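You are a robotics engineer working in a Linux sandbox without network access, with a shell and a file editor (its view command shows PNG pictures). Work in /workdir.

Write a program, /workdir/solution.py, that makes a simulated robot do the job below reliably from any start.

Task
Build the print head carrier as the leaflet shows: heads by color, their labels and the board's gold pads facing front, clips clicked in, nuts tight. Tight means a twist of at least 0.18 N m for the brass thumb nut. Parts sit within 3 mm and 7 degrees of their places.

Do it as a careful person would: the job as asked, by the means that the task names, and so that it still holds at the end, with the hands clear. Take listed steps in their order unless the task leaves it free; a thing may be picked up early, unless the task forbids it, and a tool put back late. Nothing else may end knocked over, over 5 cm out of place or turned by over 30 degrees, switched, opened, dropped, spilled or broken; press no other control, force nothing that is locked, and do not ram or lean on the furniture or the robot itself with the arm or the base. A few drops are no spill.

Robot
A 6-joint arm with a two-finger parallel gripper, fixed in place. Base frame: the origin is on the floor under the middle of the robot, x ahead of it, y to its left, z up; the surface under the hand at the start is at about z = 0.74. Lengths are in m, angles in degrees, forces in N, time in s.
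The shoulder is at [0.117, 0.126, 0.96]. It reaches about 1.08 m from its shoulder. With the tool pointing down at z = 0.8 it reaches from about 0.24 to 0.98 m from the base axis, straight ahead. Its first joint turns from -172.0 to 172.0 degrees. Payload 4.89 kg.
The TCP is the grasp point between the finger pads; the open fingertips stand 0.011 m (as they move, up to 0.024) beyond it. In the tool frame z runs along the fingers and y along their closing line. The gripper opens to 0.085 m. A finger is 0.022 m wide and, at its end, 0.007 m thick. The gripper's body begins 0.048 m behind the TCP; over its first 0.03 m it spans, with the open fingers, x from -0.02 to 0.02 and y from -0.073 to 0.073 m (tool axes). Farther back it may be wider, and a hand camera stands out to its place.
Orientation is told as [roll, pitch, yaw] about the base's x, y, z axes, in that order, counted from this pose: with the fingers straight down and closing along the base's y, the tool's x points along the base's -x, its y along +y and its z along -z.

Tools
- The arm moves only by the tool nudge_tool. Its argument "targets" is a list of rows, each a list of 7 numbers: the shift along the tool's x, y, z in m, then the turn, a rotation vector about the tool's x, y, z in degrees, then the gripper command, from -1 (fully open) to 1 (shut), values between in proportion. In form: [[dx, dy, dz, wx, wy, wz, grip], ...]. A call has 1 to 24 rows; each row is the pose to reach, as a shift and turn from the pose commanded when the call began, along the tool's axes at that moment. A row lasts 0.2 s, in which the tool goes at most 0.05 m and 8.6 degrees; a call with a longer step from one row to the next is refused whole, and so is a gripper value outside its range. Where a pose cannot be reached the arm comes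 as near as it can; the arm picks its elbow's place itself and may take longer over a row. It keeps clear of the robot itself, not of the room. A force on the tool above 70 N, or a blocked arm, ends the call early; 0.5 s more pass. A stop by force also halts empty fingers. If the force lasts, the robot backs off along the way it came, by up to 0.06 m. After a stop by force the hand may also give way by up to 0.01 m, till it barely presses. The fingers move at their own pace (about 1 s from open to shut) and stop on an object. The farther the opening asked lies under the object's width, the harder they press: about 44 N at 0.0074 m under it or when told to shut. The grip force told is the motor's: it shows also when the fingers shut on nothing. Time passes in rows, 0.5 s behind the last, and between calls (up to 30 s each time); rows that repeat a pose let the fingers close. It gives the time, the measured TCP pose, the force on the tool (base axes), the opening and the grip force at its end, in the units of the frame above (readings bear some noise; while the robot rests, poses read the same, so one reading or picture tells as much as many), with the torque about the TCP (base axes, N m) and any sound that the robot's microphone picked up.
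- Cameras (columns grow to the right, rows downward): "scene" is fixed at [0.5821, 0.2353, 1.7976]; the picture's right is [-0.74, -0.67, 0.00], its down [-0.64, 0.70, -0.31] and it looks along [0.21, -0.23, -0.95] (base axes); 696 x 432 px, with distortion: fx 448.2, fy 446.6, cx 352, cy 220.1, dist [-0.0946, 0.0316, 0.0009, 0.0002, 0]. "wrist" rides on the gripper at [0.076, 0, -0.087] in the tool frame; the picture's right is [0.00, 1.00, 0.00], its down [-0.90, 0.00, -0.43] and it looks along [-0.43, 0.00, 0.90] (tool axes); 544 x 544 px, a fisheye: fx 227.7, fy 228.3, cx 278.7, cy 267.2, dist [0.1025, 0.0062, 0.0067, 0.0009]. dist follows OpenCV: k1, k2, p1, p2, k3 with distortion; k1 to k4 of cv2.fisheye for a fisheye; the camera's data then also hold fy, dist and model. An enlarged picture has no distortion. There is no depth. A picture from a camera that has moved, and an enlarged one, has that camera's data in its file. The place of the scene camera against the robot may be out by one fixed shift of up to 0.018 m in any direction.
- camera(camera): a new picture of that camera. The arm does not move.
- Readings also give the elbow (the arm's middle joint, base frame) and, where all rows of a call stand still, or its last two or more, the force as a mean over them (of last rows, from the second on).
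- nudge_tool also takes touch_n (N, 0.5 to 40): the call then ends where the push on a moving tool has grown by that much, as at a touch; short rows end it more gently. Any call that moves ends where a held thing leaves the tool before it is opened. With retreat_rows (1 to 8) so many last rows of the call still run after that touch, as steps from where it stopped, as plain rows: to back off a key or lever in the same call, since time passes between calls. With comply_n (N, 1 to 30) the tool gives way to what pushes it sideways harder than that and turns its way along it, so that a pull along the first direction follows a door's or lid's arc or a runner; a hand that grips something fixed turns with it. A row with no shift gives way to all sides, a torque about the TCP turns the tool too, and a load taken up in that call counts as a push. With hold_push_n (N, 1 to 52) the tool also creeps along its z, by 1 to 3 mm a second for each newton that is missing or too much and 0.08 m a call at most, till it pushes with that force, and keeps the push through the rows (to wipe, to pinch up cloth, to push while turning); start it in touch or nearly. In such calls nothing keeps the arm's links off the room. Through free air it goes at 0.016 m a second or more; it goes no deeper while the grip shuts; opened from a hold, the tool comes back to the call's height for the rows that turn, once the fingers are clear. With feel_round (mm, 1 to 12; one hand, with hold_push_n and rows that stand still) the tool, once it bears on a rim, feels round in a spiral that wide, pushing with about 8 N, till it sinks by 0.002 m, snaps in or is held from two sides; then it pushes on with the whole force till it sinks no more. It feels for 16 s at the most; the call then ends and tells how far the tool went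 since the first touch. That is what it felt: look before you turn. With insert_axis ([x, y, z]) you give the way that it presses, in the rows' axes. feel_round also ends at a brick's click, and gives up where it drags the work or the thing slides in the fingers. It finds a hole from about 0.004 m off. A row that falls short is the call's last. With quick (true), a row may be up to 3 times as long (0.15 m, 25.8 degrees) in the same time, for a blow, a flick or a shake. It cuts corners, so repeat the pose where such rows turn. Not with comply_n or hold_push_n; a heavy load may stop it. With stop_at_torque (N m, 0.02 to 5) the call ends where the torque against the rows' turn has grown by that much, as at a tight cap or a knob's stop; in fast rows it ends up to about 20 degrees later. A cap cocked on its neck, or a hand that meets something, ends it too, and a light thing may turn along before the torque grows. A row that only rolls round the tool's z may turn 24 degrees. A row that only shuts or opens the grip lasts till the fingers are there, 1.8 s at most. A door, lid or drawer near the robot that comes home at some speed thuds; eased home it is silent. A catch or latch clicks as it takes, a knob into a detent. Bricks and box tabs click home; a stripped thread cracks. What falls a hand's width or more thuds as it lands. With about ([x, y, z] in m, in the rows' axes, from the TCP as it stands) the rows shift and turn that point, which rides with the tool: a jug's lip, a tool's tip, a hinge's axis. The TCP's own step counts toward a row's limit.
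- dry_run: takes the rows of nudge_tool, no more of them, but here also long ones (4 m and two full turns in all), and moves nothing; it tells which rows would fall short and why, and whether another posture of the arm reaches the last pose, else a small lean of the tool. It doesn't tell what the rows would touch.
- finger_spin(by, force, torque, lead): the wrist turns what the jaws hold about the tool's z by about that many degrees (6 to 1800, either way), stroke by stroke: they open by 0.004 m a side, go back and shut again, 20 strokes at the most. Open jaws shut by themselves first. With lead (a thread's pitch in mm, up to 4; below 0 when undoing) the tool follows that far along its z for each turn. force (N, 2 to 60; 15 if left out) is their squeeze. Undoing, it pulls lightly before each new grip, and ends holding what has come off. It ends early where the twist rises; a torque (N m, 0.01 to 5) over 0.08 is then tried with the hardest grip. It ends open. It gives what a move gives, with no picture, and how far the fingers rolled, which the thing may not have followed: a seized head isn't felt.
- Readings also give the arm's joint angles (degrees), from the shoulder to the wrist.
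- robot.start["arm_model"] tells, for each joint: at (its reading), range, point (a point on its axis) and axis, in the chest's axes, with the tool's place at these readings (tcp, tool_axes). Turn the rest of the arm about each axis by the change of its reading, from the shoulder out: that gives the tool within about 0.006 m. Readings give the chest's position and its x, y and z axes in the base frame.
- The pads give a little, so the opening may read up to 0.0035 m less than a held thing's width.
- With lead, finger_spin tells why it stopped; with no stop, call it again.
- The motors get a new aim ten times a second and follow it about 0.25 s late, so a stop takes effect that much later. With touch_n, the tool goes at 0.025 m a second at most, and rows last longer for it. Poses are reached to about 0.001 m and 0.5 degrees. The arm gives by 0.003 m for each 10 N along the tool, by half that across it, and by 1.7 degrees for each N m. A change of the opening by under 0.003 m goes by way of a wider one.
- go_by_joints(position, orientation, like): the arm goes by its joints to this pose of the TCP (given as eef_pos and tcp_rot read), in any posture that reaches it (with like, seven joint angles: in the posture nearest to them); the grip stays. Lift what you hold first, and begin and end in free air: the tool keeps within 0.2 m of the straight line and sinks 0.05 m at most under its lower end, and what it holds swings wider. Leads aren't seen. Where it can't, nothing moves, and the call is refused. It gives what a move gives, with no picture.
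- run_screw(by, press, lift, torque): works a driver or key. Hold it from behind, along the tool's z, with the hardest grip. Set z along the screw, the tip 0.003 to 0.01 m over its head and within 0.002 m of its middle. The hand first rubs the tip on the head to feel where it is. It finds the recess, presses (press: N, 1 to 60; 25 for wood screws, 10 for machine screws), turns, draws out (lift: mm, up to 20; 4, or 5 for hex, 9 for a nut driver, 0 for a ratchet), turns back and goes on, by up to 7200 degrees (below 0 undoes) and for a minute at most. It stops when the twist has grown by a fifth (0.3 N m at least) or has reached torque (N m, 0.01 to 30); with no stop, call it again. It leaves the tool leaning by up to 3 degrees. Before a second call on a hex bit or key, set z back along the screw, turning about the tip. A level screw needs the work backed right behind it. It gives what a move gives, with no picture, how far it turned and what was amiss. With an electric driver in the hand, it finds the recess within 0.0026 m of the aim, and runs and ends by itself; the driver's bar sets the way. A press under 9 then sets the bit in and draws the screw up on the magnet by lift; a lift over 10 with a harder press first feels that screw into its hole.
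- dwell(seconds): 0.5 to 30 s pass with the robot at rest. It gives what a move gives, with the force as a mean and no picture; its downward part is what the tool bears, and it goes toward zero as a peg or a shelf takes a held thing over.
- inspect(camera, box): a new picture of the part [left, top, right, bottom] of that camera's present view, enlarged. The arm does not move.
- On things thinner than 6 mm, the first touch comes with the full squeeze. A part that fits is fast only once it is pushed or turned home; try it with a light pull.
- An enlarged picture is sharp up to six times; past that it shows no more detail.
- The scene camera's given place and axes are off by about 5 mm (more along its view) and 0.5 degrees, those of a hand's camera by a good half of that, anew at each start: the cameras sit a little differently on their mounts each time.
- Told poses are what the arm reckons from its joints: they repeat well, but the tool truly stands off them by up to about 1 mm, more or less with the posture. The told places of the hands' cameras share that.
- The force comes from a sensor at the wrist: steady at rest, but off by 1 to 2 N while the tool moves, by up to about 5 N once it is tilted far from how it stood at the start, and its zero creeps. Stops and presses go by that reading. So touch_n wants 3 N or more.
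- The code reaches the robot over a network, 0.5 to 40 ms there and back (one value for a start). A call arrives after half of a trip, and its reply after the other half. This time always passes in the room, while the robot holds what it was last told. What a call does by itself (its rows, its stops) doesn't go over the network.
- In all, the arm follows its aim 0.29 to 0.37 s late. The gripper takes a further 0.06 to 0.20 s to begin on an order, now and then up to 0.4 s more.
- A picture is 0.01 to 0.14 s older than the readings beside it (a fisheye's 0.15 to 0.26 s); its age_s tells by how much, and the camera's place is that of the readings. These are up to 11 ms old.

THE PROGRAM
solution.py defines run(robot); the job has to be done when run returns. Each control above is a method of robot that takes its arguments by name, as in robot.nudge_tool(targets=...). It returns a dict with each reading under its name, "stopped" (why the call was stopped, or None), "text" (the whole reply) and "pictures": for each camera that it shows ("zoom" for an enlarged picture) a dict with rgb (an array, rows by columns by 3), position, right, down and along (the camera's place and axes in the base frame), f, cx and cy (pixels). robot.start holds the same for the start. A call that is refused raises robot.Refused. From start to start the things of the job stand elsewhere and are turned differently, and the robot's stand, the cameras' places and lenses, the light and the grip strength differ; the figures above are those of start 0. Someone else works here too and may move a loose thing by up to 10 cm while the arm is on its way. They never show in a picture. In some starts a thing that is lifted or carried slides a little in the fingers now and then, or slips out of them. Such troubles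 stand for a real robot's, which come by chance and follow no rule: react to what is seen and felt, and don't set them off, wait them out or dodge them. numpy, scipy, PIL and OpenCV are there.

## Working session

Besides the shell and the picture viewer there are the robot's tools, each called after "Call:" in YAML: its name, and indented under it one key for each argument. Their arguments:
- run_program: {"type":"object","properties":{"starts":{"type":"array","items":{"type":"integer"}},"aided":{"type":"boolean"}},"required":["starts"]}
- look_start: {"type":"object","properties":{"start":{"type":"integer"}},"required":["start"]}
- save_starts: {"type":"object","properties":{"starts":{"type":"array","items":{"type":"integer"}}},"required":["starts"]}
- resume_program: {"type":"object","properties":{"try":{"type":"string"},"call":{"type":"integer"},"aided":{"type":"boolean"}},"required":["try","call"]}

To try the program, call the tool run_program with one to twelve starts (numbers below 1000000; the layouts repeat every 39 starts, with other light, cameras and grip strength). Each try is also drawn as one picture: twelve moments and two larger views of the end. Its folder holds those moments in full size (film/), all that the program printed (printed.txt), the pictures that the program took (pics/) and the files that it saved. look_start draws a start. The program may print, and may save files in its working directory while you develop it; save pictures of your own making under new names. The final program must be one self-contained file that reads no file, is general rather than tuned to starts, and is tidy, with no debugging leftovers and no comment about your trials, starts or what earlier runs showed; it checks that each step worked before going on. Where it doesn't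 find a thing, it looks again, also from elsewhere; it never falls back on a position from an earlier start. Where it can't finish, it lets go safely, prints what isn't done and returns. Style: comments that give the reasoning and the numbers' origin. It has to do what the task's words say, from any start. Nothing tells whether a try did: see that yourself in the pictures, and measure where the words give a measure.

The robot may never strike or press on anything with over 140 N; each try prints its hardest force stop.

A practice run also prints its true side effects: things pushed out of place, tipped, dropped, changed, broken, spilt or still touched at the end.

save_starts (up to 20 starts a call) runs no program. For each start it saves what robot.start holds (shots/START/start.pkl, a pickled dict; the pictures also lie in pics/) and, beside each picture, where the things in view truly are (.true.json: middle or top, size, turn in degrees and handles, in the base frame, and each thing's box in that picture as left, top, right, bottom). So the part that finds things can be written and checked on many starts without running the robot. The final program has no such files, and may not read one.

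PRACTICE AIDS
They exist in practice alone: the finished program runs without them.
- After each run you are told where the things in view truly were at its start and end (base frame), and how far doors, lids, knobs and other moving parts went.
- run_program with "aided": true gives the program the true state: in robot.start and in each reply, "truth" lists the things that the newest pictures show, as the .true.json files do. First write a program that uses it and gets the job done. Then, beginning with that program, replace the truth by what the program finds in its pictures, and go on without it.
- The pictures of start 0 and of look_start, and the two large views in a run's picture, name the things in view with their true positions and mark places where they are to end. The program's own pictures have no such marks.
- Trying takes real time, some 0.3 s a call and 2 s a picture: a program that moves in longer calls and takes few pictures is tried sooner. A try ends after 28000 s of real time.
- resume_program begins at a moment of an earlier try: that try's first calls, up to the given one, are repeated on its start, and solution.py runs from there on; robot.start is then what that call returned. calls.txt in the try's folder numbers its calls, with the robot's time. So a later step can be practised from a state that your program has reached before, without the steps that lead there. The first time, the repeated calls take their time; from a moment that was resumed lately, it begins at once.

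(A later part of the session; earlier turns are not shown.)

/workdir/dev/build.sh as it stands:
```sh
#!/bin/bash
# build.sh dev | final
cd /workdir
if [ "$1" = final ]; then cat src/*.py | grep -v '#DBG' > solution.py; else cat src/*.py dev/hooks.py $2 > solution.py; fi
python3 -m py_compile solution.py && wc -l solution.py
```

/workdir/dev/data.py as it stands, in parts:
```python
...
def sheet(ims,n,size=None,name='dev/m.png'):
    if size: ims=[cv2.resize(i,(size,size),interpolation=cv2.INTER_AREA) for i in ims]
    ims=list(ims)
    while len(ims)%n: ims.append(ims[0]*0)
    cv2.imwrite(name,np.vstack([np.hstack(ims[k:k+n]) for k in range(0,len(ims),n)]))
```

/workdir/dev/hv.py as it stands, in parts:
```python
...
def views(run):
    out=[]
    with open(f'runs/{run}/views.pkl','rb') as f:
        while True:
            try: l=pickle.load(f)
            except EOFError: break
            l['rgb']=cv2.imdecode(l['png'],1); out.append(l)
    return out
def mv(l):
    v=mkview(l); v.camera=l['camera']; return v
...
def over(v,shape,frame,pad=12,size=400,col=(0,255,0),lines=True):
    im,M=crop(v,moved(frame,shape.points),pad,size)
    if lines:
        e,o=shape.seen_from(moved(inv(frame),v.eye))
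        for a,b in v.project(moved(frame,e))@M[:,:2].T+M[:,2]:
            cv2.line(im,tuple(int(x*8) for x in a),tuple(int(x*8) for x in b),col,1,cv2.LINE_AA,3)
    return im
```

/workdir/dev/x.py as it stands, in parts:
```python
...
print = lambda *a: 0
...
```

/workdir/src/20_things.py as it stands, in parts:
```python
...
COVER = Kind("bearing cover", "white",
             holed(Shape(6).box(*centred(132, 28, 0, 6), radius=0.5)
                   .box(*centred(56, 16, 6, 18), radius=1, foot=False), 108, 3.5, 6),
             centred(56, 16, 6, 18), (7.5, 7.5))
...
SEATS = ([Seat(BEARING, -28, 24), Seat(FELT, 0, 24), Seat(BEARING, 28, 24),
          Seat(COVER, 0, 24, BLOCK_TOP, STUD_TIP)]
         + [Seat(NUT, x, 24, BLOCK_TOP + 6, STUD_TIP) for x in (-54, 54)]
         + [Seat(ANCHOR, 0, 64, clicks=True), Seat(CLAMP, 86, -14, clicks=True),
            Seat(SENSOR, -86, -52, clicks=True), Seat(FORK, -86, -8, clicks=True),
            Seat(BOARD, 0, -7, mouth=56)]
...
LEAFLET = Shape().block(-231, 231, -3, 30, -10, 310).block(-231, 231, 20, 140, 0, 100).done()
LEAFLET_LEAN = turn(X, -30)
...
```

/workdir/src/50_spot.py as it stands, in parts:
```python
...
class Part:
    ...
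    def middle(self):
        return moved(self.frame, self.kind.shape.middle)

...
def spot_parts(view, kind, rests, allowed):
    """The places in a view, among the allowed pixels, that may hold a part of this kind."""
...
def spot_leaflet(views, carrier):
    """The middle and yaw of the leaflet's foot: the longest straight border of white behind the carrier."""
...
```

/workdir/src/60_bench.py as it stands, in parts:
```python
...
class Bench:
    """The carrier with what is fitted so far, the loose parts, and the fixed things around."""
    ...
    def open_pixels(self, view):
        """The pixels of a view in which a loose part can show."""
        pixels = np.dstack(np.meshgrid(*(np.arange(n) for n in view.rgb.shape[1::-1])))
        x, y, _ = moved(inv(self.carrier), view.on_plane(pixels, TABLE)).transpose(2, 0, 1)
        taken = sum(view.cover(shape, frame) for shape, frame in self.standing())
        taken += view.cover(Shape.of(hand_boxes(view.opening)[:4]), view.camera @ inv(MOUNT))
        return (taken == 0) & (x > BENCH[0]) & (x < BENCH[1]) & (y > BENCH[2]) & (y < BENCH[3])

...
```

```bash
cd /workdir; cat src/70_job.py
```

```text
# ---------------------------------------------------------------------------
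# The job
# ---------------------------------------------------------------------------

THREAD = 6.0  # the turns from the stud's tip down to the cover, at a pitch of 1 mm
# Where to try when a part meets its pocket's rim; a chamfer takes in about 0.7 mm.
SEARCH = [(0, 0)] + [(size * x, size * y) for size, ways in (
    (0.7, 4), (1.5, 8), (2.8, 4)) for x, y in (
    (0, -1), (0, 1), (1, 0), (-1, 0), (0.8, -0.8), (-0.8, 0.8), (0.8, 0.8), (-0.8, -0.8))[:ways]]


class Setback(Exception):
    """A step didn't work, but it can be tried anew."""


class Impasse(Exception):
    """There is no way to go on."""


class Job:
    def __init__(self, robot):
        self.robot, self.hand = robot, Hand(robot)
        self.arm, self.eye = self.hand.arm, Eye(self.hand)
        self.bench = self.plan = self.load = None
        self.fallen = None  # the kind of a part that has slipped out, and where that was
        self.ready = None  # the board, if its pose is known where one picture wouldn't tell it

    # ----- Moving

    def travel(self, goal, grip=None):
        """Goes to the goal at 0.2 m/s, or at half of that with a part in the fingers."""
        stations = self.plan.route(self.hand.aim, goal, max(grip or 0, self.hand.opening), self.load)
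        arrived = self.hand.go(*stations, step=21 if self.load else 42, grip=grip)
        dbg("travel stopped", self.hand.reply["stopped"], self.hand.measured[:3, 3]) if not arrived else 0  #DBG
        self.check_hold()
        if not arrived:
            self.rise()
            raise Setback("the arm was stopped on its way")

    def feel_to(self, *stations, step=5.0, force=6.0):
        """Goes slowly through the stations; tells whether it got there without a touch."""
        arrived = self.hand.go(*stations, step=step, touch_n=force)
        self.check_hold()
        return arrived

    def rise(self, straight=16.0):
        """Goes straight up by so much, then on to the height for travel."""
        low, high = self.plan.way_up(self.hand.aim, self.load.hanging if self.load else 30, straight)
        for station, step in ((low, 8), (high, 21 if self.load else 42)):
            self.hand.go(station, step=step)
            self.check_hold()

    # ----- Looking

    def find_carrier(self):
        """Looks for the carrier from above the bench, then measures it from all round."""
        for x, y in ((660, 90), (560, 90), (740, 90), (660, 250), (660, -70)):
            self.hand.go(tool_pose((x, y, TABLE + 310), 0, 14))
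            carrier = spot_carrier(self.eye.wide())
            if carrier is None:
                continue
            views = []
            # Far-apart places pin down the carrier's yaw, far-apart yaws the camera's mount.
            for yaw, x, y in ((0, -70, -30), (-75, -50, 20), (-150, -50, -20), (0, 70, -30),
                              (75, 50, 20), (150, 50, -20)):
                tool = tool_pose(moved(carrier, [x, y, 150]), heading(carrier) + 90 + yaw)
                if self.arm.spare(tool) > 5 and self.hand.go(tool):
                    views.append(self.eye.at(moved(carrier, corners((-100, 100, -75, 75, 7, DECK))), 0))
                    keep("cal", views[-1])  #DBG
            carrier, error, support = calibrate(views, carrier)
            if support > 0.6 and len(views) > 3:
                self.eye.error, self.bench = error, Bench(carrier)
                self.plan = Planner(self.arm, self.bench)
                dbg("carrier", carrier[:2, 3], heading(carrier))  #DBG
                return
        raise Impasse("the carrier wasn't found")

    def survey(self, offset=0):
        """Overlapping wide views of the whole bench, from high enough to clear the leaflet."""
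        views = []
        for y, lean, xs in ((-170, 0, (380, 130, -130, -380)), (20, 10, (-400, -200, 0, 200, 380))):
            for x in xs:
                place = moved(self.bench.carrier, [min(x + offset, 380), y - abs(offset), 310])
                tool = tool_pose(place, np.degrees(np.arctan2(place[1], place[0])) / 2, lean)
                self.travel(self.plan.within_reach(tool), FULL_OPENING)
                views.append(self.eye.wide())
                keep("survey", views[-1])  #DBG
        if len(self.bench.fixtures) == 1:
            leaflet = spot_leaflet(views, self.bench.carrier)
            if leaflet is not None:
                self.bench.fixtures.append((LEAFLET, leaflet @ LEAFLET_LEAN))
        self.bench.update(views)
        dbg("survey missing", [s.kind.name for s in SEATS if self.bench.lacks(s.kind)])  #DBG

    def look_round(self, kind, place, again=True):
        """Looks for a part from all round a place, and tells whether it was found.

        One that lies on the carrier or leans on something is then moved to the bare bench.
        """
        guess, tried, views = Part(kind, kind.rests[-1], shift(*place[:2], TABLE + 20)), [], []
        for _ in range(4):
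            tried.append(self.plan.look_pose(guess, self.hand.aim, tried))
            self.travel(tried[-1], FULL_OPENING)
            views.append(self.eye.at(guess.middle + corners(centred(210, 210, 0, 0)), 0))
            keep("round", views[-1], kind=kind.name, truth=_TRUTH[0], carrier=self.bench.carrier, at=place, n=len(self.bench.fitted))  #DBG
            for part in self.bench.update(views[-1:]):
                if part.kind is kind and part.solid.gap(self.bench.obstacles(part)) < 8:
                    part.merit = min(part.merit, SURE)  # one view can't tell whether it lies on its neighbour
            if not self.bench.lacks(kind, SURE):
                return True
        doubtful = self.bench.doubtful(kind)
        part = spot_fallen(views, kind, place, self.bench.obstacles(*doubtful), doubtful)
        dbg("look round", kind.name, part.merit, part.raised, part.rest.tipped, part.spot[2, 2], against_truth(self, part))  #DBG
        if again and 0.3 < part.merit < 0.75 and norm((part.middle - place)[:2]) > 45:
            return self.look_round(kind, part.middle, False)  # it was at the edge of the views
        if part.merit < SURE - 0.05:
            return False
        self.bench.parts = [p for p in self.bench.parts if p not in doubtful] + [part]
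        if kind is BOARD and not part.rest.tipped:  # on its edge it can be taken as it is
            self.ready = part
        elif part.raised:
            self.move(part, self.plan.restage(part))
        return True

    def search(self, kind):
        """Searches the whole bench for a part, and then the carrier and whatever has its colour."""
        for offset in (0, 60, -60):
            self.survey(offset)
            if not self.bench.lacks(kind, SURE):
                return
            self.bench.upset |= self.bench.lacks(kind)
            for place in [part.middle for part in self.bench.doubtful(kind)] + [self.bench.carrier[:3, 3]]:
                if self.look_round(kind, place):
                    return

    def examine(self, kind, near=None):
        """A part of this kind, seen close up just now, with its sides told apart."""
        tried, last, trust = [], None, 0.0
        for attempt in range(10):
            if not any(part.kind is kind for part in self.bench.parts):
                self.search(kind)
            if kind is BOARD and self.ready:
                return self.ready
            known = [part for part in self.bench.parts if part.kind is kind]
            if not known:
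                break
            part = min(known, key=lambda p: norm(p.middle - self.arm.base) - 1000 * p.merit
                       if near is None else norm(p.middle - near))
            tried.append(self.plan.look_pose(part, self.hand.aim, tried))
            self.travel(tried[-1], FULL_OPENING)
            view = self.eye.at(part.middle + corners(centred(110, 110, -10, 10)), 0)
            keep("look " + kind.name, view)  #DBG
            seen = [p for p in self.bench.update([view]) if p.kind is kind and p.merit > SURE - 0.05 * attempt]
            dbg("examine", kind.name, [(p.merit, p.rest.tipped, against_truth(self, p)) for p in seen])  #DBG
            if not seen:  # it may have been moved, or have fallen a little way off
                self.bench.update([self.eye.at(part.middle + corners(centred(240, 240, 0, 0)), 0)])
                if part in self.bench.parts and (attempt % 2 or part.merit < 0.45):
                    self.bench.parts.remove(part)
                    if self.bench.upset:
                        self.look_round(kind, part.middle)
                continue
            sighting = min(seen, key=lambda p: norm(p.middle - part.middle))
            part, lead = sighting.oriented(view, self.bench.rests(kind))
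            self.bench.parts[self.bench.parts.index(sighting)] = part
            # A narrow lead wants a second look from elsewhere; looks that agree add up.
            trust = lead + (trust if last and kind.alike(last.frame, part.frame) else -trust)
            if trust > 0.33 - 0.03 * attempt:
                return part
            last = part
        raise Impasse(f"the {kind.name} wasn't found")

    def look_in_hand(self, standing):
        view = self.eye.at(moved(self.hand.aim, self.load.points), 22)
        keep("A" if standing else "B", view, held=self.load.held, mount=self.eye.mount, kind=self.load.kind.name)  #DBG
        held, support = spot_held(view, self.eye.mount, self.load, standing)
        if support > 0.55:
            self.load.held = held

    def sight_seat(self, goal):
        """The goal as the camera sees it from here, so that the arm's own error drops out."""
        view = self.eye.at(moved(goal, self.load.shape.points), 35)
        keep("seat", view, held=self.load.held, goal=goal, mount=self.eye.mount, carrier=self.bench.carrier, n=len(self.bench.fitted), kind=self.load.kind.name)  #DBG
        world = inv(view.camera)
        around = Solid.join([view.hand, self.load.shape.at(inv(self.eye.mount) @ self.load.held)] + [
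            seat.kind.shape.at(world @ self.bench.carrier @ seat.frame) for seat in self.bench.fitted])
        offset, support = fit(CARRIER, [view], lambda v, _: world @ shift(v) @ self.bench.carrier,
                              [0.4, 0.4, 0.3], [1, 0.7, 0.5], [around], 1)
        dbg("seat", offset, support, "told-aim", untwist(inv(self.hand.aim) @ view.told @ inv(MOUNT)))  #DBG
        return shift(offset) @ goal

    # ----- Handling

    def holds(self, load):
        """Whether the fingers have stopped on the part; the pads give by up to 3.5 mm."""
        return self.hand.opening > max(self.hand.grip + 1, load.width - 3.5)

    def check_hold(self):
        """Raises a setback if the fingers have lost their part, and notes where to look for it."""
        load = self.load
        if not load:
            return
        if "left the tool" in (self.hand.reply["stopped"] or ""):
            self.hand.rows([self.hand.aim] * 3)  # time for empty fingers to shut
        if not self.holds(load):
            dbg("LOST", load.kind.name, self.hand.measured[:3, 3], self.hand.heard)  #DBG
            self.fallen = load.kind, self.hand.measured[:3, 3]
            self.load, self.bench.upset = None, True
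            self.rise()
            raise Setback(f"the {load.kind.name} slipped out of the fingers")

    def pick(self, part, grasp, opening):
        tool, name = part.frame @ grasp.taking, part.kind.name
        load = Load(part.kind, part.rest, inv(grasp.holding), grasp.width)
        low, high = self.plan.way_up(tool, load.hanging)
        if part is self.ready:
            self.ready = None
        self.travel(high, opening)
        if not self.feel_to(low, tool):
            dbg("touch on way to grasp", self.hand.reply["stopped"], self.hand.measured[:3, 3] - tool[:3, 3])  #DBG
            self.hand.go(high)
            raise Setback(f"something was in the way of the {name}")
        if part.kind is BOARD and not load.thin:
            # Its edges are only 2 mm high: the fingertips have to slide along the bench, and a
            # hard squeeze would force the board out under them.
            self.feel_to(shift(0, 0, -6) @ tool, step=1.0, force=4)
            dbg("felt bench", self.hand.measured[:3, 3] - tool[:3, 3], self.hand.force)  #DBG
            self.hand.go(shift(0, 0, (fingertip(grasp.width) - fingertip(opening)) / 3) @ self.hand.measured)
            self.hand.set_grip(grasp.width - 3.5)
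        else:
            self.hand.set_grip(0)
        dbg("gripped", grasp.width, self.hand.opening, self.hand.reply["grasp_force"], untwist(inv(tool) @ self.hand.measured), self.hand.force)  #DBG
        if not self.holds(load) or self.hand.opening > grasp.width + (4 if part.raised else 1.8):
            self.hand.set_grip(opening)
            self.rise()
            raise Setback(f"the fingers missed the {name}")
        self.bench.parts.remove(part)
        if part.rest is IN_STAND:
            self.bench.fixtures.append((STAND, part.frame))
        # The pads centre the part; along them it stays where it stood.
        load.held[[0, 2], 3] += (inv(self.hand.measured) @ tool)[[0, 2], 3]
        self.load = load
        if not part.raised:
            self.look_in_hand(standing=True)
        self.rise()

    def let_go(self, spare, straight=16.0):
        self.hand.set_grip(self.load.width + spare)
        self.load = None
        self.rise(straight)

    def set_down(self, frame, rest):
        load = self.load
        tool = frame @ inv(load.held)
        low, high = self.plan.way_up(tool, load.hanging)
        self.travel(high)
        if self.feel_to(low, shift(0, 0, 4) @ tool):
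            self.feel_to(shift(0, 0, -5) @ tool, step=1.0, force=4)
        dbg("set down", untwist(inv(tool) @ self.hand.measured), self.hand.force, self.hand.reply["stopped"])  #DBG
        self.let_go(10)
        self.bench.parts.append(Part(load.kind, rest, frame @ inv(rest.frame)))

    def move(self, part, plan):
        if not plan:
            raise Setback(f"no way was found to take the {part.kind.name}")
        grasp, opening, frame, rest = plan
        dbg("restage", grasp.cost, opening, frame[:3, 3], part.rest.tipped, rest.tipped, part.frame[2, :3] @ grasp.taking[:3, :3])  #DBG
        self.pick(part, grasp, opening)
        self.set_down(frame, rest)

    def put_aside(self):
        """Sets down what is still in the fingers, at a free spot."""
        self.rise()
        load, obstacles = self.load, self.bench.obstacles()
        rest = BOARD.rests[0] if load.thin else load.rest
        frame = self.plan.place_for(self.plan.free_frames(rest, self.hand.aim[:3, 3], obstacles),
                                    inv(load.held), load.width, obstacles)
        if frame is None:
            raise Impasse(f"there is no room to set the {load.kind.name} down")
        self.set_down(frame, rest)
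        if load.thin:  # without its stand it may fall flat
            self.fallen, self.bench.upset = (BOARD, self.bench.parts.pop().middle), True

    def take(self, seat):
        """Gets a part for this seat into the fingers; gives the pose that it has to go to."""
        for _ in range(6):
            part = self.examine(seat.kind)
            direct = self.plan.direct(part, seat)
            if direct:
                grasp, opening, goal = direct
                dbg("direct", grasp.cost, opening)  #DBG
                self.pick(part, grasp, opening)
                return goal
            plan = not self.ready and self.plan.restage(part)
            neighbour = not plan and self.plan.blocker(part, seat)
            if neighbour:
                dbg("blocker", neighbour.kind.name)  #DBG
                part = self.examine(neighbour.kind, neighbour.middle)
                plan = self.plan.restage(part)
            self.move(part, plan)
            if part.kind is BOARD:
                self.ready = self.bench.parts[-1]
        raise Setback(f"no way was found to take the {seat.kind.name}")

    # ----- Fitting

    def height_over(self, goal):
        return (self.hand.measured @ self.load.held)[2, 3] - goal[2, 3]

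    def state(self, tag, goal):  #DBG
        dbg(tag, "off", moved(inv(self.bench.carrier), (self.hand.measured @ self.load.held)[:3, 3]) - moved(inv(self.bench.carrier), goal[:3, 3]), "F", self.hand.force, self.hand.reply["torque"], self.hand.opening, self.hand.reply["stopped"], self.hand.heard)  #DBG

    def on_stud(self):
        """Whether the nut has caught on its stud: it then holds against a nudge with some 5 N."""
        aim, before = self.hand.aim, self.hand.force
        self.hand.go(aim @ shift(0, 2, 0), step=1)
        held = (before - self.hand.force) @ aim[:3, 1]
        dbg("on stud", held)  #DBG
        self.hand.go(aim, step=1)
        return held > 2.5

    def find_way_in(self, seat, goal, offsets):
        """Lowers the part at each offset in turn; gives the tool's pose at the seat once it goes in."""
        height = seat.entry + 1.5
        for x, y in offsets:
            tool = shift(self.bench.carrier[:3, :2] @ [x, y + seat.bias]) @ goal @ inv(self.load.held)
            self.hand.go(shift(0, 0, max(0, height + 2.5 - self.height_over(goal))) @ self.hand.aim,
                         shift(0, 0, height + 2.5) @ tool)
            self.feel_to(*(shift(0, 0, z) @ tool for z in (max(height - 7, 3), 3, -4)), step=1.3, force=8)
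            height = self.height_over(goal)
            self.state(f"down {x} {y}", goal)  #DBG
            if self.on_stud() if seat.kind is NUT else height < 3.5 or "snap" in self.hand.heard:
                return tool
        return None

    def click_in(self, tool):
        """Pushes till the catch clicks; one that was silent has to bear a light pull."""
        for depth, force in ((6, 16), (11, 28)):
            self.feel_to(shift(0, 0, -depth) @ tool, step=1.3, force=force)
            self.state("pushed", tool @ self.load.held)  #DBG
            if "snap" in self.hand.heard:
                return True
        self.hand.go(tool, step=2)
        resting = self.hand.force[2]
        self.hand.go(shift(0, 0, 3) @ tool, step=1)
        self.state("pulled", tool @ self.load.held)  #DBG
        if self.hand.force[2] > min(resting, 0) - 4:
            return False
        self.feel_to(shift(0, 0, -4) @ tool, step=1.3, force=16)
        return True

    def tighten(self):
        """Spins the nut down its stud; tells whether the twist rose past the 0.18 N m asked for."""
        turned = 0.0
        for _ in range(8):
            reply = self.hand.note(self.robot.finger_spin(by=1800, lead=1.0, torque=0.2))
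            turned += reply["fingers rolled"]
            dbg("spun", turned, reply["stopped"], self.hand.measured[:3, 3])  #DBG
            # A twist that rises well before the thread's end is a snag, not the seat.
            if "rose to the torque" in (reply["stopped"] or "") and turned > 0.8 * 360 * THREAD:
                # Some more for a margin; a weak grip slips before that, which does no harm.
                self.hand.note(self.robot.finger_spin(by=240, lead=1.0, torque=0.3))
                dbg("margin", self.hand.reply["fingers rolled"], self.hand.reply["stopped"])  #DBG
                return True
        return False

    def insert(self, seat, goal, offsets):
        """Brings the held part home and lets go of it; tells whether it went in."""
        load = self.load

        def approach():
            return self.plan.way_up(goal @ inv(load.held), load.hanging, seat.entry + 4)

        self.travel(self.plan.backdrop(approach()[1], load))
        self.look_in_hand(standing=False)
        low, high = approach()
        self.travel(high)
        self.feel_to(low)
        self.hand.heard = ""
        tool = self.find_way_in(seat, self.sight_seat(goal), offsets)
        if tool is None:
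            self.rise(seat.entry)
            return False
        if seat.clicks and not self.click_in(tool):
            self.rise(seat.entry + 4)
            raise Setback(f"the {load.kind.name} didn't click in")
        tight = seat.kind is not NUT or self.tighten()
        self.let_go(12 if seat.kind is NUT else 6)
        if not tight:
            raise Impasse("the nut didn't tighten")
        self.bench.fitted.append(seat)
        keep("done", self.eye.at(moved(goal, load.shape.points), 25), goal=goal, n=len(self.bench.fitted), carrier=self.bench.carrier, kind=load.kind.name)  #DBG
        return True

    def fit(self, seat):
        for _ in range(15):
            try:
                if self.load:
                    self.put_aside()
                if self.fallen:
                    (kind, place), self.fallen = self.fallen, None
                    if not self.look_round(kind, place):
                        self.search(kind)
                goal = self.take(seat)
                # A part that doesn't go in may have slid in the fingers: measure it once more.
                if self.insert(seat, goal, SEARCH[:9]) or self.insert(seat, goal, SEARCH):
                    return
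                raise Setback(f"the {seat.kind.name} didn't go in")
            except Setback as setback:
                print(f"Trying again: {setback}.")
                dbg("SETBACK", setback)  #DBG
        raise Impasse(f"the {seat.kind.name} couldn't be fitted")

    def withdraw(self):
        """Leaves the hand empty and clear of the work."""
        if self.load:
            self.put_aside()
        self.travel(tool_pose(moved(self.bench.carrier, [0, -220, 280]), 0), FULL_OPENING)


def run(robot):
    job, done = Job(robot), 0
    try:
        job.find_carrier()
        job.survey()
        for seat in SEATS:
            dbg("=====", seat.kind.name, job.hand.reply["t"])  #DBG
            job.fit(seat)
            done += 1
    except (Setback, Impasse, robot.Refused) as trouble:
        print(f"Stopped: {trouble}. Not done: {', '.join(seat.kind.name for seat in SEATS[done:])}.")
    try:
        if job.bench:
            job.withdraw()
    except (Setback, Impasse, robot.Refused) as trouble:
        print(f"The hand couldn't withdraw: {trouble}.")
```

```bash
cd /workdir; echo ------; cat dev/hooks.py; echo ------; cat dev/drop2.py; echo -----; cat dev/short.sh; echo ----; cat dev/d2.py; echo ----; cat dev/d7.py; echo ---; cat dev/sub.py
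```

```text
------


import pickle, time, re
np.set_printoptions(precision=2, suppress=True, linewidth=250, legacy="1.25")
_LOG, _OUT, _T0 = [], open("dbg.txt", "w"), time.time()
def _fmt(a):
    if isinstance(a, (float, np.floating)): return f"{a:.2f}"
    if isinstance(a, (list, tuple)): return "[" + " ".join(_fmt(x) for x in a) + "]"
    return re.sub(r" +", " ", str(a))
def dbg(*a):
    _OUT.write(f"{time.time()-_T0:4.0f} " + " ".join(_fmt(x) for x in a) + "\n"); _OUT.flush()
def keep(tag, v, **kw):
    _LOG.append(tag); dbg("  pic", len(_LOG) - 1, tag) if tag not in ("cal", "survey") else 0
    with open("views.pkl", "ab") as f:
        pickle.dump(dict(tag=tag, png=cv2.imencode(".png", v.rgb)[1], f=v.focal, c=v.centre, told=v.told, camera=v.camera, tool=v.tool, opening=v.opening, **kw), f)
def said(r):
    return {k: v for k, v in r.items() if k not in ("t", "eef_pos", "tcp_rot", "contact_force", "torque", "opening", "grasp_force", "joint angles", "elbow", "chest position", "chest axes", "stopped", "text", "pictures", "truth", "arm_model") and v}
_TRUTH = [[]]
def against_truth(job, p):
    c = [t for t in _TRUTH[0] if t["name"] == p.kind.name]
    if not c: return ""
    t = min(c, key=lambda t: norm(1000 * np.array(t["centre"]) - p.middle))
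    return np.r_[p.middle - 1000 * np.array(t["centre"]), (heading(p.frame) - t["yaw"] + 180) % 360 - 180, t["tilt"]]
class _Spy:
    def __init__(s, robot): s.r, s.start, s.Refused, s.n = robot, robot.start, robot.Refused, 0
    def __getattr__(s, name):
        def call(**kw):
            if time.time() - _T0 > LIMIT: raise RuntimeError("dev time limit")
            r = getattr(s.r, name)(**kw); s.n += 1
            if r.get("stopped") and "70" in r["text"] and "as much as was asked" not in r["stopped"]: dbg("STOP", s.n, r["stopped"], r.get("eef_pos"), r.get("contact_force"))
            if "out of reach" in r.get("text", "") and name == "nudge_tool": dbg("REACH", s.n, r["text"][:300], r["joint angles"])
            if r.get("truth") and r.get("pictures"): _TRUTH[0] = r["truth"]
            return r
        return call
_run = run
def run(robot):
    import traceback
    try: _run(_Spy(robot))
    except Exception: dbg("CRASH", traceback.format_exc())
VERB = False
LIMIT = 1500
------
# experiment: let go of each part once (where: 'bench' = on the way, 'seat' = above its seat), to practise the recovery
_rng = np.random.default_rng(int(time.time()*1000) % 100000)
_insert, _dropped = Job.insert, set()
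def _ins(self, seat, goal, offsets):
    where = DROP(seat)
    if seat not in _dropped and where:
        _dropped.add(seat); load = self.load
        high = self.plan.way_up(goal @ inv(load.held), load.hanging, seat.entry + 4)[1]
        if where == 'bench': high = self.plan.backdrop(high, load)
        if where == 'free':
            f = self.plan.free_frames(BOARD.rests[1], self.hand.aim[:3, 3], self.bench.obstacles())[0]
            high = shift(*(f[:2, 3] - self.hand.aim[:2, 3]), 0) @ self.hand.aim
        self.travel(self.plan.within_reach(shift(*_rng.uniform(-15, 15, 2), 0) @ high))
        if TUMBLE:
            for _ in range(50):
                axis = X if seat.kind in (BOARD, LATCH) or _rng.random() < .5 else Y
                t = shift(0, 0, -30) @ self.hand.aim @ turn(Z, _rng.uniform(-60, 60)) @ turn(axis, _rng.choice([-1, 1]) * (25 if seat.kind is BOARD else 62 if seat.kind is LATCH else 55))
                if self.plan.way_room([self.hand.aim, t], load.width + 30, self.bench.obstacles(), load) > 5: break
            else: t = self.hand.aim
            back = self.hand.aim; self.hand.go(t)
        self.hand.set_grip(load.width + 25)
        if TUMBLE: self.hand.go(back)
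        self.hand.set_grip(0)
        self.check_hold()
    return _insert(self, seat, goal, offsets)
Job.insert = _ins
_fit0 = Job.fit
Job.fit = lambda self, seat: _fit0(self, seat) if ONLY is None or SEATS.index(seat) in ONLY else None
ONLY = None
print = lambda *a: 0
_survey0 = Job.survey
def _survey(self, *a):
    globals().update(CONFIG(*self.bench.carrier[:2, 3])); _survey0(self, *a)
Job.survey = _survey
-----
#!/bin/bash
# short.sh run-glob : the recovery story of runs
for d in /workdir/runs/$1; do echo "--- $d"; grep -E "=====|STOP|REACH|LOST|SETBACK|look round|restage|examine|missing|blocker|CRASH|Error|touch on|travel stopped|margin|felt bench" $d/dbg.txt | sed -E 's/stopped in row.*//; s/ +/ /g' | cut -c1-110 | awk '/=====/{if(n>3)printf "%s",b; b=""; n=0} {b=b $0 "\n"; n++} END{if(n>3)printf "%s",b}' | head -${2:-60}; tail -n1 $d/dbg.txt | cut -c1-100; done
----
exec(open('dev/hv.py').read())
import sys,time
ims=[]; VERB=len(sys.argv)>2
def dbg(*a):
    if VERB: print('   ',*[np.round(x,2) for x in a[1:]])
for run in sys.argv[1].split(','):
    LL=views(run); L=[l for l in LL if l['tag']=='drop']; C=L[0]['carrier']; B=Bench(C)
    B.fixtures.append((LEAFLET,spot_leaflet([mv(l) for l in LL if l['tag']=='survey'][:9],C)@LEAFLET_LEAN))
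    for i in range(0,len(L),4):
        l=L[i]; kind=KINDS[l['kind']]
        if len(sys.argv)>2 and not any(a in kind.name for a in sys.argv[2:]): continue
        tr={tuple(t['centre']):t for m in L[i:i+4] for t in m['truth'] if t['name']==kind.name}.values()
        tr=[t for t in tr if (abs(moved(inv(C),1000*np.array(t['centre']))[:2])<[190,190]).all()]
        V=[mv(m) for m in L[i:i+4]]; t0=time.time()
        p=spot_fallen(V,kind,C[:3,3],B.obstacles()); fr=p.frame
        if not tr: print(run,kind.name,'absent',round(p.merit,2)); continue
        mid=moved(fr,kind.shape.middle); t=min(tr,key=lambda t:norm(1000*np.array(t['centre'])-mid))
        print(run,kind.name,round(p.merit,2),mid-1000*np.array(t['centre']),'tilt',round(np.degrees(np.arccos(fr[2,2]))),t['tilt'],f'{time.time()-t0:.1f}s')
        ims.append(over(V[0],kind.shape,fr,25,260))
sheet(ims,6)
----
# spot_fallen on the 'round' views of runs
exec(open('dev/hv.py').read())
ims=[]; VERB=len(sys.argv)>2
def dbg(*a):
    if VERB: print('   ',*[np.round(x,2) for x in a[1:]])
for r in sorted(glob.glob('runs/'+sys.argv[1])):
    run=r[5:]; LL=views(run); groups=[]
    for i,l in enumerate(LL):
        if l['tag']=='round':
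            if groups and groups[-1][-1][0]==i-1 and len(groups[-1])<4: groups[-1].append((i,l))
            else: groups.append([(i,l)])
    for G in [G for G in groups if len(G)==4][:6]:
        i,l=G[0]; kind=KINDS[l['kind']]; C=l['carrier']; B=Bench(C); B.fitted=SEATS[:l['n']]
        if VERB and str(i) not in sys.argv[2:]: continue
        tr=list({tuple(t['centre']):t for _,m in G for t in m['truth'] if t['name']==kind.name}.values())
        V=[mv(m) for _,m in G]; t0=time.time()
        p=spot_fallen(V,kind,l['at'],B.obstacles()); fr=p.frame
        if not tr: print(run,i,kind.name,'absent',round(p.merit,2)); continue
        t=min(tr,key=lambda t:norm(1000*np.array(t['centre'])-p.middle))
        print(run,i,kind.name,round(p.merit,2),p.middle-1000*np.array(t['centre']),'tilt',round(np.degrees(np.arccos(fr[2,2]))),t['tilt'],'off',round(norm((1000*np.array(t['centre'])-l['at'])[:2])),f'{time.time()-t0:.1f}s',np.round([p.marked(v) for v in V],2))
        ims+=[over(v,kind.shape,fr,25,300) for v in (V if VERB else V[:1])]
sheet(ims,4 if VERB else 6)
---
def sub(f,a,b):
    s=open(f).read(); assert s.count(a)==1,(f,a,s.count(a)); open(f,'w').write(s.replace(a,b))
```

```bash
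cd /workdir; sed -i 's/B.obstacles()); fr=p.frame/B.obstacles(),[]); fr=p.frame/' dev/d2.py dev/d7.py; dev/build.sh dev; cat dev/hv.py dev/load.py; (time python3 dev/d2.py 022_start40,022_start41) 2>&1 | tail -40
```

```text
2016 solution.py
exec(open('dev/data.py').read())
def dbg(*a): pass
def views(run):
    out=[]
    with open(f'runs/{run}/views.pkl','rb') as f:
        while True:
            try: l=pickle.load(f)
            except EOFError: break
            l['rgb']=cv2.imdecode(l['png'],1); out.append(l)
    return out
def mv(l):
    v=mkview(l); v.camera=l['camera']; return v
CAL=pickle.load(open('dev/cal14.pkl','rb'))
def mv14(run,l):
    v=mkview(l,CAL[run][1]); return v
def crop(v,pts,pad=12,size=400,im=None):
    px=v.project(pts); c=(px.max(0)+px.min(0))/2; h=np.ptp(px,axis=0).max()/2+pad; k=size/2/h
    M=np.float32([[k,0,size/2-k*c[0]],[0,k,size/2-k*c[1]]])
    if im is None: im=(255*(v.rgb/255.)**0.7).astype(np.uint8)[...,::-1].copy()
    return cv2.warpAffine(im,M,(size,size),flags=cv2.INTER_CUBIC),M
def over(v,shape,frame,pad=12,size=400,col=(0,255,0),lines=True):
    im,M=crop(v,moved(frame,shape.points),pad,size)
    if lines:
        e,o=shape.seen_from(moved(inv(frame),v.eye))
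        for a,b in v.project(moved(frame,e))@M[:,:2].T+M[:,2]:
            cv2.line(im,tuple(int(x*8) for x in a),tuple(int(x*8) for x in b),col,1,cv2.LINE_AA,3)
    return im
import glob,pickle,json,sys,time
for f in sorted(glob.glob('/workdir/src/*.py')): exec(compile(open(f).read(),f,'exec'))
np.set_printoptions(precision=2,suppress=True,linewidth=200)
022_start40 rod bearing 0.77 [0.45 0.41 0.46] tilt 89 90 3.5s
022_start40 oil felt 0.82 [ 0.19  0.27 -0.6 ] tilt 50 90 3.9s
022_start40 rod bearing 0.83 [-0.08  0.85  0.11] tilt 1 180 3.8s
022_start40 bearing cover 0.84 [ 0.81  1.21 -0.69] tilt 7 7 13.0s
022_start40 brass thumb nut 0.43 [ -74.75 -150.56   33.27] tilt 106 90 4.3s
022_start40 brass thumb nut 0.82 [ 4.19 -0.21  3.2 ] tilt 141 42 4.3s
022_start40 belt anchor 0.83 [-0.07  0.39 -1.15] tilt 50 49 3.6s
022_start40 cable clamp 0.86 [ 0.16  0.16 -0.62] tilt 25 24 4.1s
022_start40 line sensor absent 0.0
022_start40 encoder fork 0.28 [ 6.63 -8.12  8.77] tilt 167 75 11.0s
022_start40 contact board 0.82 [ 0.11  0.96 -0.09] tilt 90 90 4.6s
022_start40 black print head 0.5 [  3.07 -12.92  -0.54] tilt 88 88 11.8s
022_start40 cyan print head 0.0 [-782. -276. -750.] tilt 0 90 12.0s
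022_start40 magenta print head 0.0 [-925. -181. -772.] tilt 0 0 11.8s
022_start40 yellow print head absent 0.13
022_start40 latch bar 0.0 [-828. -155. -797.] tilt 0 144 11.1s
022_start41 rod bearing 0.18 [-138.6   304.8    31.35] tilt 121 90 9.7s
022_start41 oil felt 0.88 [0.7  0.82 0.11] tilt 2 0 4.3s
022_start41 rod bearing 0.85 [0.97 0.98 0.32] tilt 52 52 4.2s
022_start41 bearing cover 0.74 [ 0.69  0.95 -0.52] tilt 2 3 14.5s
022_start41 brass thumb nut 0.46 [-87.11 -97.06  31.89] tilt 60 180 4.6s
022_start41 brass thumb nut 0.61 [ 1.81  3.94 -2.59] tilt 82 90 12.4s
022_start41 belt anchor 0.93 [ 1.32  0.12 -0.64] tilt 1 0 4.5s
022_start41 cable clamp 0.32 [ 5.05 18.16 17.93] tilt 92 90 10.7s
022_start41 line sensor absent 0.22
022_start41 encoder fork 0.69 [ 0.32  0.72 -0.15] tilt 79 77 11.6s
022_start41 contact board 0.77 [0.07 0.68 0.13] tilt 0 0 4.1s
022_start41 black print head absent 0.0
022_start41 cyan print head 0.17 [82.4  12.15 79.23] tilt 37 90 8.5s
022_start41 magenta print head absent 0.0
022_start41 yellow print head 0.51 [ 1.33  1.43 -0.15] tilt 89 90 9.9s
022_start41 latch bar 0.58 [ 0.85  0.49 -1.27] tilt 18 17 10.7s

real	3m58.935s
user	4m11.795s
sys	0m0.470s
```

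```bash
cd /workdir; (time python3 dev/d7.py '029*') 2>&1 | tail -30; cat dev/b8.py; cat dev/b1.py
```

```text
029_start57 17 bearing cover 0.61 [114.12 -61.64  14.32] tilt 40 117 off 102 15.1s [0. 0. 0. 0.]
029_start57 30 bearing cover 0.53 [122.34 -46.03   4.82] tilt 24 117 off 4 14.9s [0. 0. 0. 0.]
029_start57 34 bearing cover 0.41 [186.52 -88.09  72.22] tilt 7 117 off 132 15.1s [0. 0. 0. 0.]
029_start57 38 bearing cover 0.0 [-916. -188. -751.] tilt 0 117 off 130 14.5s [0. 0. 0. 0.]
029_start57 51 bearing cover 0.0 [-916. -188. -751.] tilt 0 117 off 354 11.0s [0. 0. 0. 0.]
029_start57 55 bearing cover 0.21 [-60.49  -6.39  54.65] tilt 48 117 off 130 12.4s [0. 0. 0. 0.]
029_start58 30 oil felt 0.76 [ 0.8   0.37 -0.17] tilt 95 90 off 8 2.8s [0.6 0.5 0.3 0.6]
029_start58 49 brass thumb nut 0.87 [-1.13 -3.25  3.13] tilt 140 41 off 67 3.2s [-0.19 -0.25 -0.27 -0.05]
029_start58 65 contact board 0.83 [ 0.96 -0.12  0.33] tilt 91 90 off 1 3.6s [0.35 0.41 0.58 0.6 ]
029_start58 73 contact board 0.88 [-0.07  0.29  0.48] tilt 91 90 off 0 4.6s [0.6  0.55 0.52 0.52]
029_start58 81 contact board 0.86 [0.53 0.14 0.39] tilt 91 90 off 0 4.2s [0.37 0.44 0.6  0.6 ]
029_start58 89 contact board 0.84 [ 0.47 -0.13  0.54] tilt 91 90 off 0 3.5s [0.6  0.43 0.6  0.6 ]

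real	1m49.711s
user	1m53.821s
sys	0m0.812s
# first survey of each run: what is missing / wrong, and the merits
exec(open('dev/hv.py').read())
def carrier_run(run,L):
    return CAL[run][0] if run in CAL else next(l['carrier'] for l in L if 'carrier' in l)
if __name__=='__main__':
  for r in sorted(sum((glob.glob('runs/'+a) for a in sys.argv[1:]),[])):
    run=r[5:]; s=int(run.split('start')[1]); T=truth(s); L=views(run); B=Bench(carrier_run(run,L)); V=[]
    for l in L:
        if l['tag']=='survey': V.append(mv14(run,l) if run in CAL else mv(l))
        elif V: break
    t0=time.time(); lf=spot_leaflet(V,B.carrier)
    if lf is not None: B.fixtures.append((LEAFLET,lf@LEAFLET_LEAN))
    B.update(V); out=[]
    for p in B.parts:
        e=min([norm(F[:2,3]-p.frame[:2,3]) for k,F in T if k is p.kind],default=-1)
        if e>5 or p.merit<.62 or p.kind is FELT: out.append(f'{p.kind.name} e{e:.0f} m{p.merit:.2f}')
    print(run,'NO LEAFLET' if lf is None else '','missing',[s.kind.name for s in SEATS if B.lacks(s.kind)],out,round(time.time()-t0),flush=True)
# close-up detection + orientation on the look views of run 014
exec(open('dev/hv.py').read())
ALL=len(sys.argv)>2
st={}
for r in sorted(glob.glob("runs/"+sys.argv[1])):
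    run=r[5:]; s=int(run.split("start")[1]); T=truth(s); L=views(run); B=Bench(CAL[run][0] if run in CAL else next(l["carrier"] for l in L if "carrier" in l))
    for i,l in enumerate(L):
        if not l['tag'].startswith('look'): continue
        k=KINDS[l['tag'][5:]]; v=mv14(run,l) if run in CAL else mv(l); rests=[IN_STAND] if k is BOARD else k.rests if ALL else k.rests[:1]
        t0=time.time(); c=spot_parts(v,k,rests,B.open_pixels(v))
        c=[p for p in c if p.merit>.3 and norm(v.project(p.middle)-272)<150]
        if not c: print(run,i,k.name,'none'); continue
        p=max(c,key=lambda p:p.merit); q,lead=p.oriented(v,rests)
        F=min((F for kk,F in T if kk is k),key=lambda F:norm(F[:2,3]-q.frame[:2,3]))
        e=q.frame[:2,3]-F[:2,3]; ang=min(apart(q.frame@turn(Z,y),F)[1] for y in k.turns)
        if norm(e)>20: print(run,i,k.name,'moved',q.rest.tipped,round(q.merit,2),round(lead,2)); continue
        st.setdefault(k.name,[]).append([q.merit,lead,norm(e),ang,time.time()-t0])
        if norm(e)>2.6 or (ang>3 and k is not NUT) or lead<.3 or q.merit<.5 or q.rest.tipped: print(run,i,k.name,'err',e,round(ang,1),'merit',round(q.merit,2),'lead',round(lead,2),q.rest.tipped)
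for k,a in st.items(): a=np.array(a); print(f'{k:20s}',len(a),'min',a.min(0)[:2],'med',np.median(a,0),'max',a.max(0)[2:4])
```

```bash
cd /workdir; cat > dev/f1.py <<'E'
exec(open('dev/hv.py').read())
LL=views('029_start57'); print([(i,l['tag']) for i,l in enumerate(LL)][15:60])
C=LL[17]['carrier']; B=Bench(C); B.fitted=SEATS[:3]; B.upset=True
B.fixtures.append((LEAFLET,spot_leaflet([mv(l) for l in LL if l['tag']=='survey'][:9],C)@LEAFLET_LEAN))
tr=[t for t in LL[17]['truth'] if t['name']=='bearing cover']; print(tr)
ims=[]
for i in list(range(17,38)):
    v=mv(LL[i]); t0=time.time()
    c=spot_parts(v,COVER,COVER.rests,B.open_pixels(v))
    c=sorted(c,key=lambda p:-p.merit)[:2]
    print(i,LL[i]['tag'],[(round(p.merit,2),p.rest.tipped,p.middle.round()) for p in c],round(time.time()-t0,1))
    if c and c[0].merit>.3: ims.append(over(v,COVER.shape,c[0].frame,25,300))
sheet(ims,5)
E
python3 dev/f1.py
```

```text
[(15, 'look bearing cover'), (16, 'A'), (17, 'round'), (18, 'round'), (19, 'round'), (20, 'round'), (21, 'survey'), (22, 'survey'), (23, 'survey'), (24, 'survey'), (25, 'survey'), (26, 'survey'), (27, 'survey'), (28, 'survey'), (29, 'survey'), (30, 'round'), (31, 'round'), (32, 'round'), (33, 'round'), (34, 'round'), (35, 'round'), (36, 'round'), (37, 'round'), (38, 'round'), (39, 'round'), (40, 'round'), (41, 'round'), (42, 'survey'), (43, 'survey'), (44, 'survey'), (45, 'survey'), (46, 'survey'), (47, 'survey'), (48, 'survey'), (49, 'survey'), (50, 'survey'), (51, 'round'), (52, 'round'), (53, 'round'), (54, 'round'), (55, 'round'), (56, 'round'), (57, 'round'), (58, 'round'), (59, 'survey')]
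[{'name': 'bearing cover', 'centre': [0.916, 0.188, 0.751], 'size': [0.132, 0.028, 0.018], 'yaw': 120.0, 'tilt': 117, 'foot_top_z': [0.735, 0.768]}]
17 round [(np.float64(0.63), 1, array([916., 188., 751.])), (np.float64(0.63), 1, array([916., 188., 751.]))] 1.4
18 round [(np.float64(0.54), 1, array([916., 188., 751.])), (np.float64(0.53), 1, array([916., 188., 751.]))] 0.9
19 round [(np.float64(0.66), 1, array([916., 188., 751.])), (np.float64(0.66), 1, array([916., 188., 751.]))] 1.4
20 round [(np.float64(0.66), 1, array([916., 188., 751.])), (np.float64(0.66), 1, array([916., 188., 751.]))] 1.5
21 survey [(np.float64(0.03), 1, array([ 714., -182.,  751.]))] 0.4
22 survey [(np.float64(0.05), 2, array([905., -36., 749.])), (np.float64(0.0), 0, array([ 630., -246.,  749.]))] 0.5
23 survey [] 0.1
24 survey [] 0.1
25 survey [] 0.1
26 survey [(np.float64(0.63), 1, array([914., 188., 751.])), (np.float64(0.63), 1, array([914., 188., 751.]))] 0.6
27 survey [(np.float64(0.86), 1, array([914., 187., 751.])), (np.float64(0.86), 1, array([914., 187., 751.]))] 0.6
28 survey [(np.float64(0.04), 0, array([831., -99., 749.])), (np.float64(0.0), 0, array([915., 190., 749.]))] 0.6
29 survey [] 0.1
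30 round [(np.float64(0.73), 1, array([915., 188., 751.])), (np.float64(0.73), 1, array([915., 188., 751.]))] 0.6
31 round [(np.float64(0.58), 1, array([915., 188., 751.])), (np.float64(0.58), 1, array([915., 188., 751.]))] 1.2
32 round [(np.float64(0.21), 2, array([921., 188., 749.])), (np.float64(0.2), 0, array([919., 182., 749.]))] 0.7
33 round [(np.float64(0.49), 1, array([916., 188., 751.])), (np.float64(0.45), 1, array([916., 188., 751.]))] 1.1
34 round [(np.float64(0.29), 1, array([917., 187., 751.])), (np.float64(0.29), 1, array([917., 187., 751.]))] 1.2
35 round [(np.float64(0.42), 1, array([915., 189., 751.])), (np.float64(0.42), 1, array([915., 189., 751.]))] 1.4
36 round [(np.float64(0.43), 1, array([915., 190., 751.])), (np.float64(0.43), 1, array([915., 190., 751.]))] 1.1
37 round [(np.float64(0.38), 1, array([911., 196., 751.])), (np.float64(0.38), 1, array([911., 196., 751.]))] 1.0
```

```bash
cd /workdir; echo "LIMIT = 3600" > dev/x.py; dev/build.sh dev dev/x.py
```

```text
2017 solution.py
```

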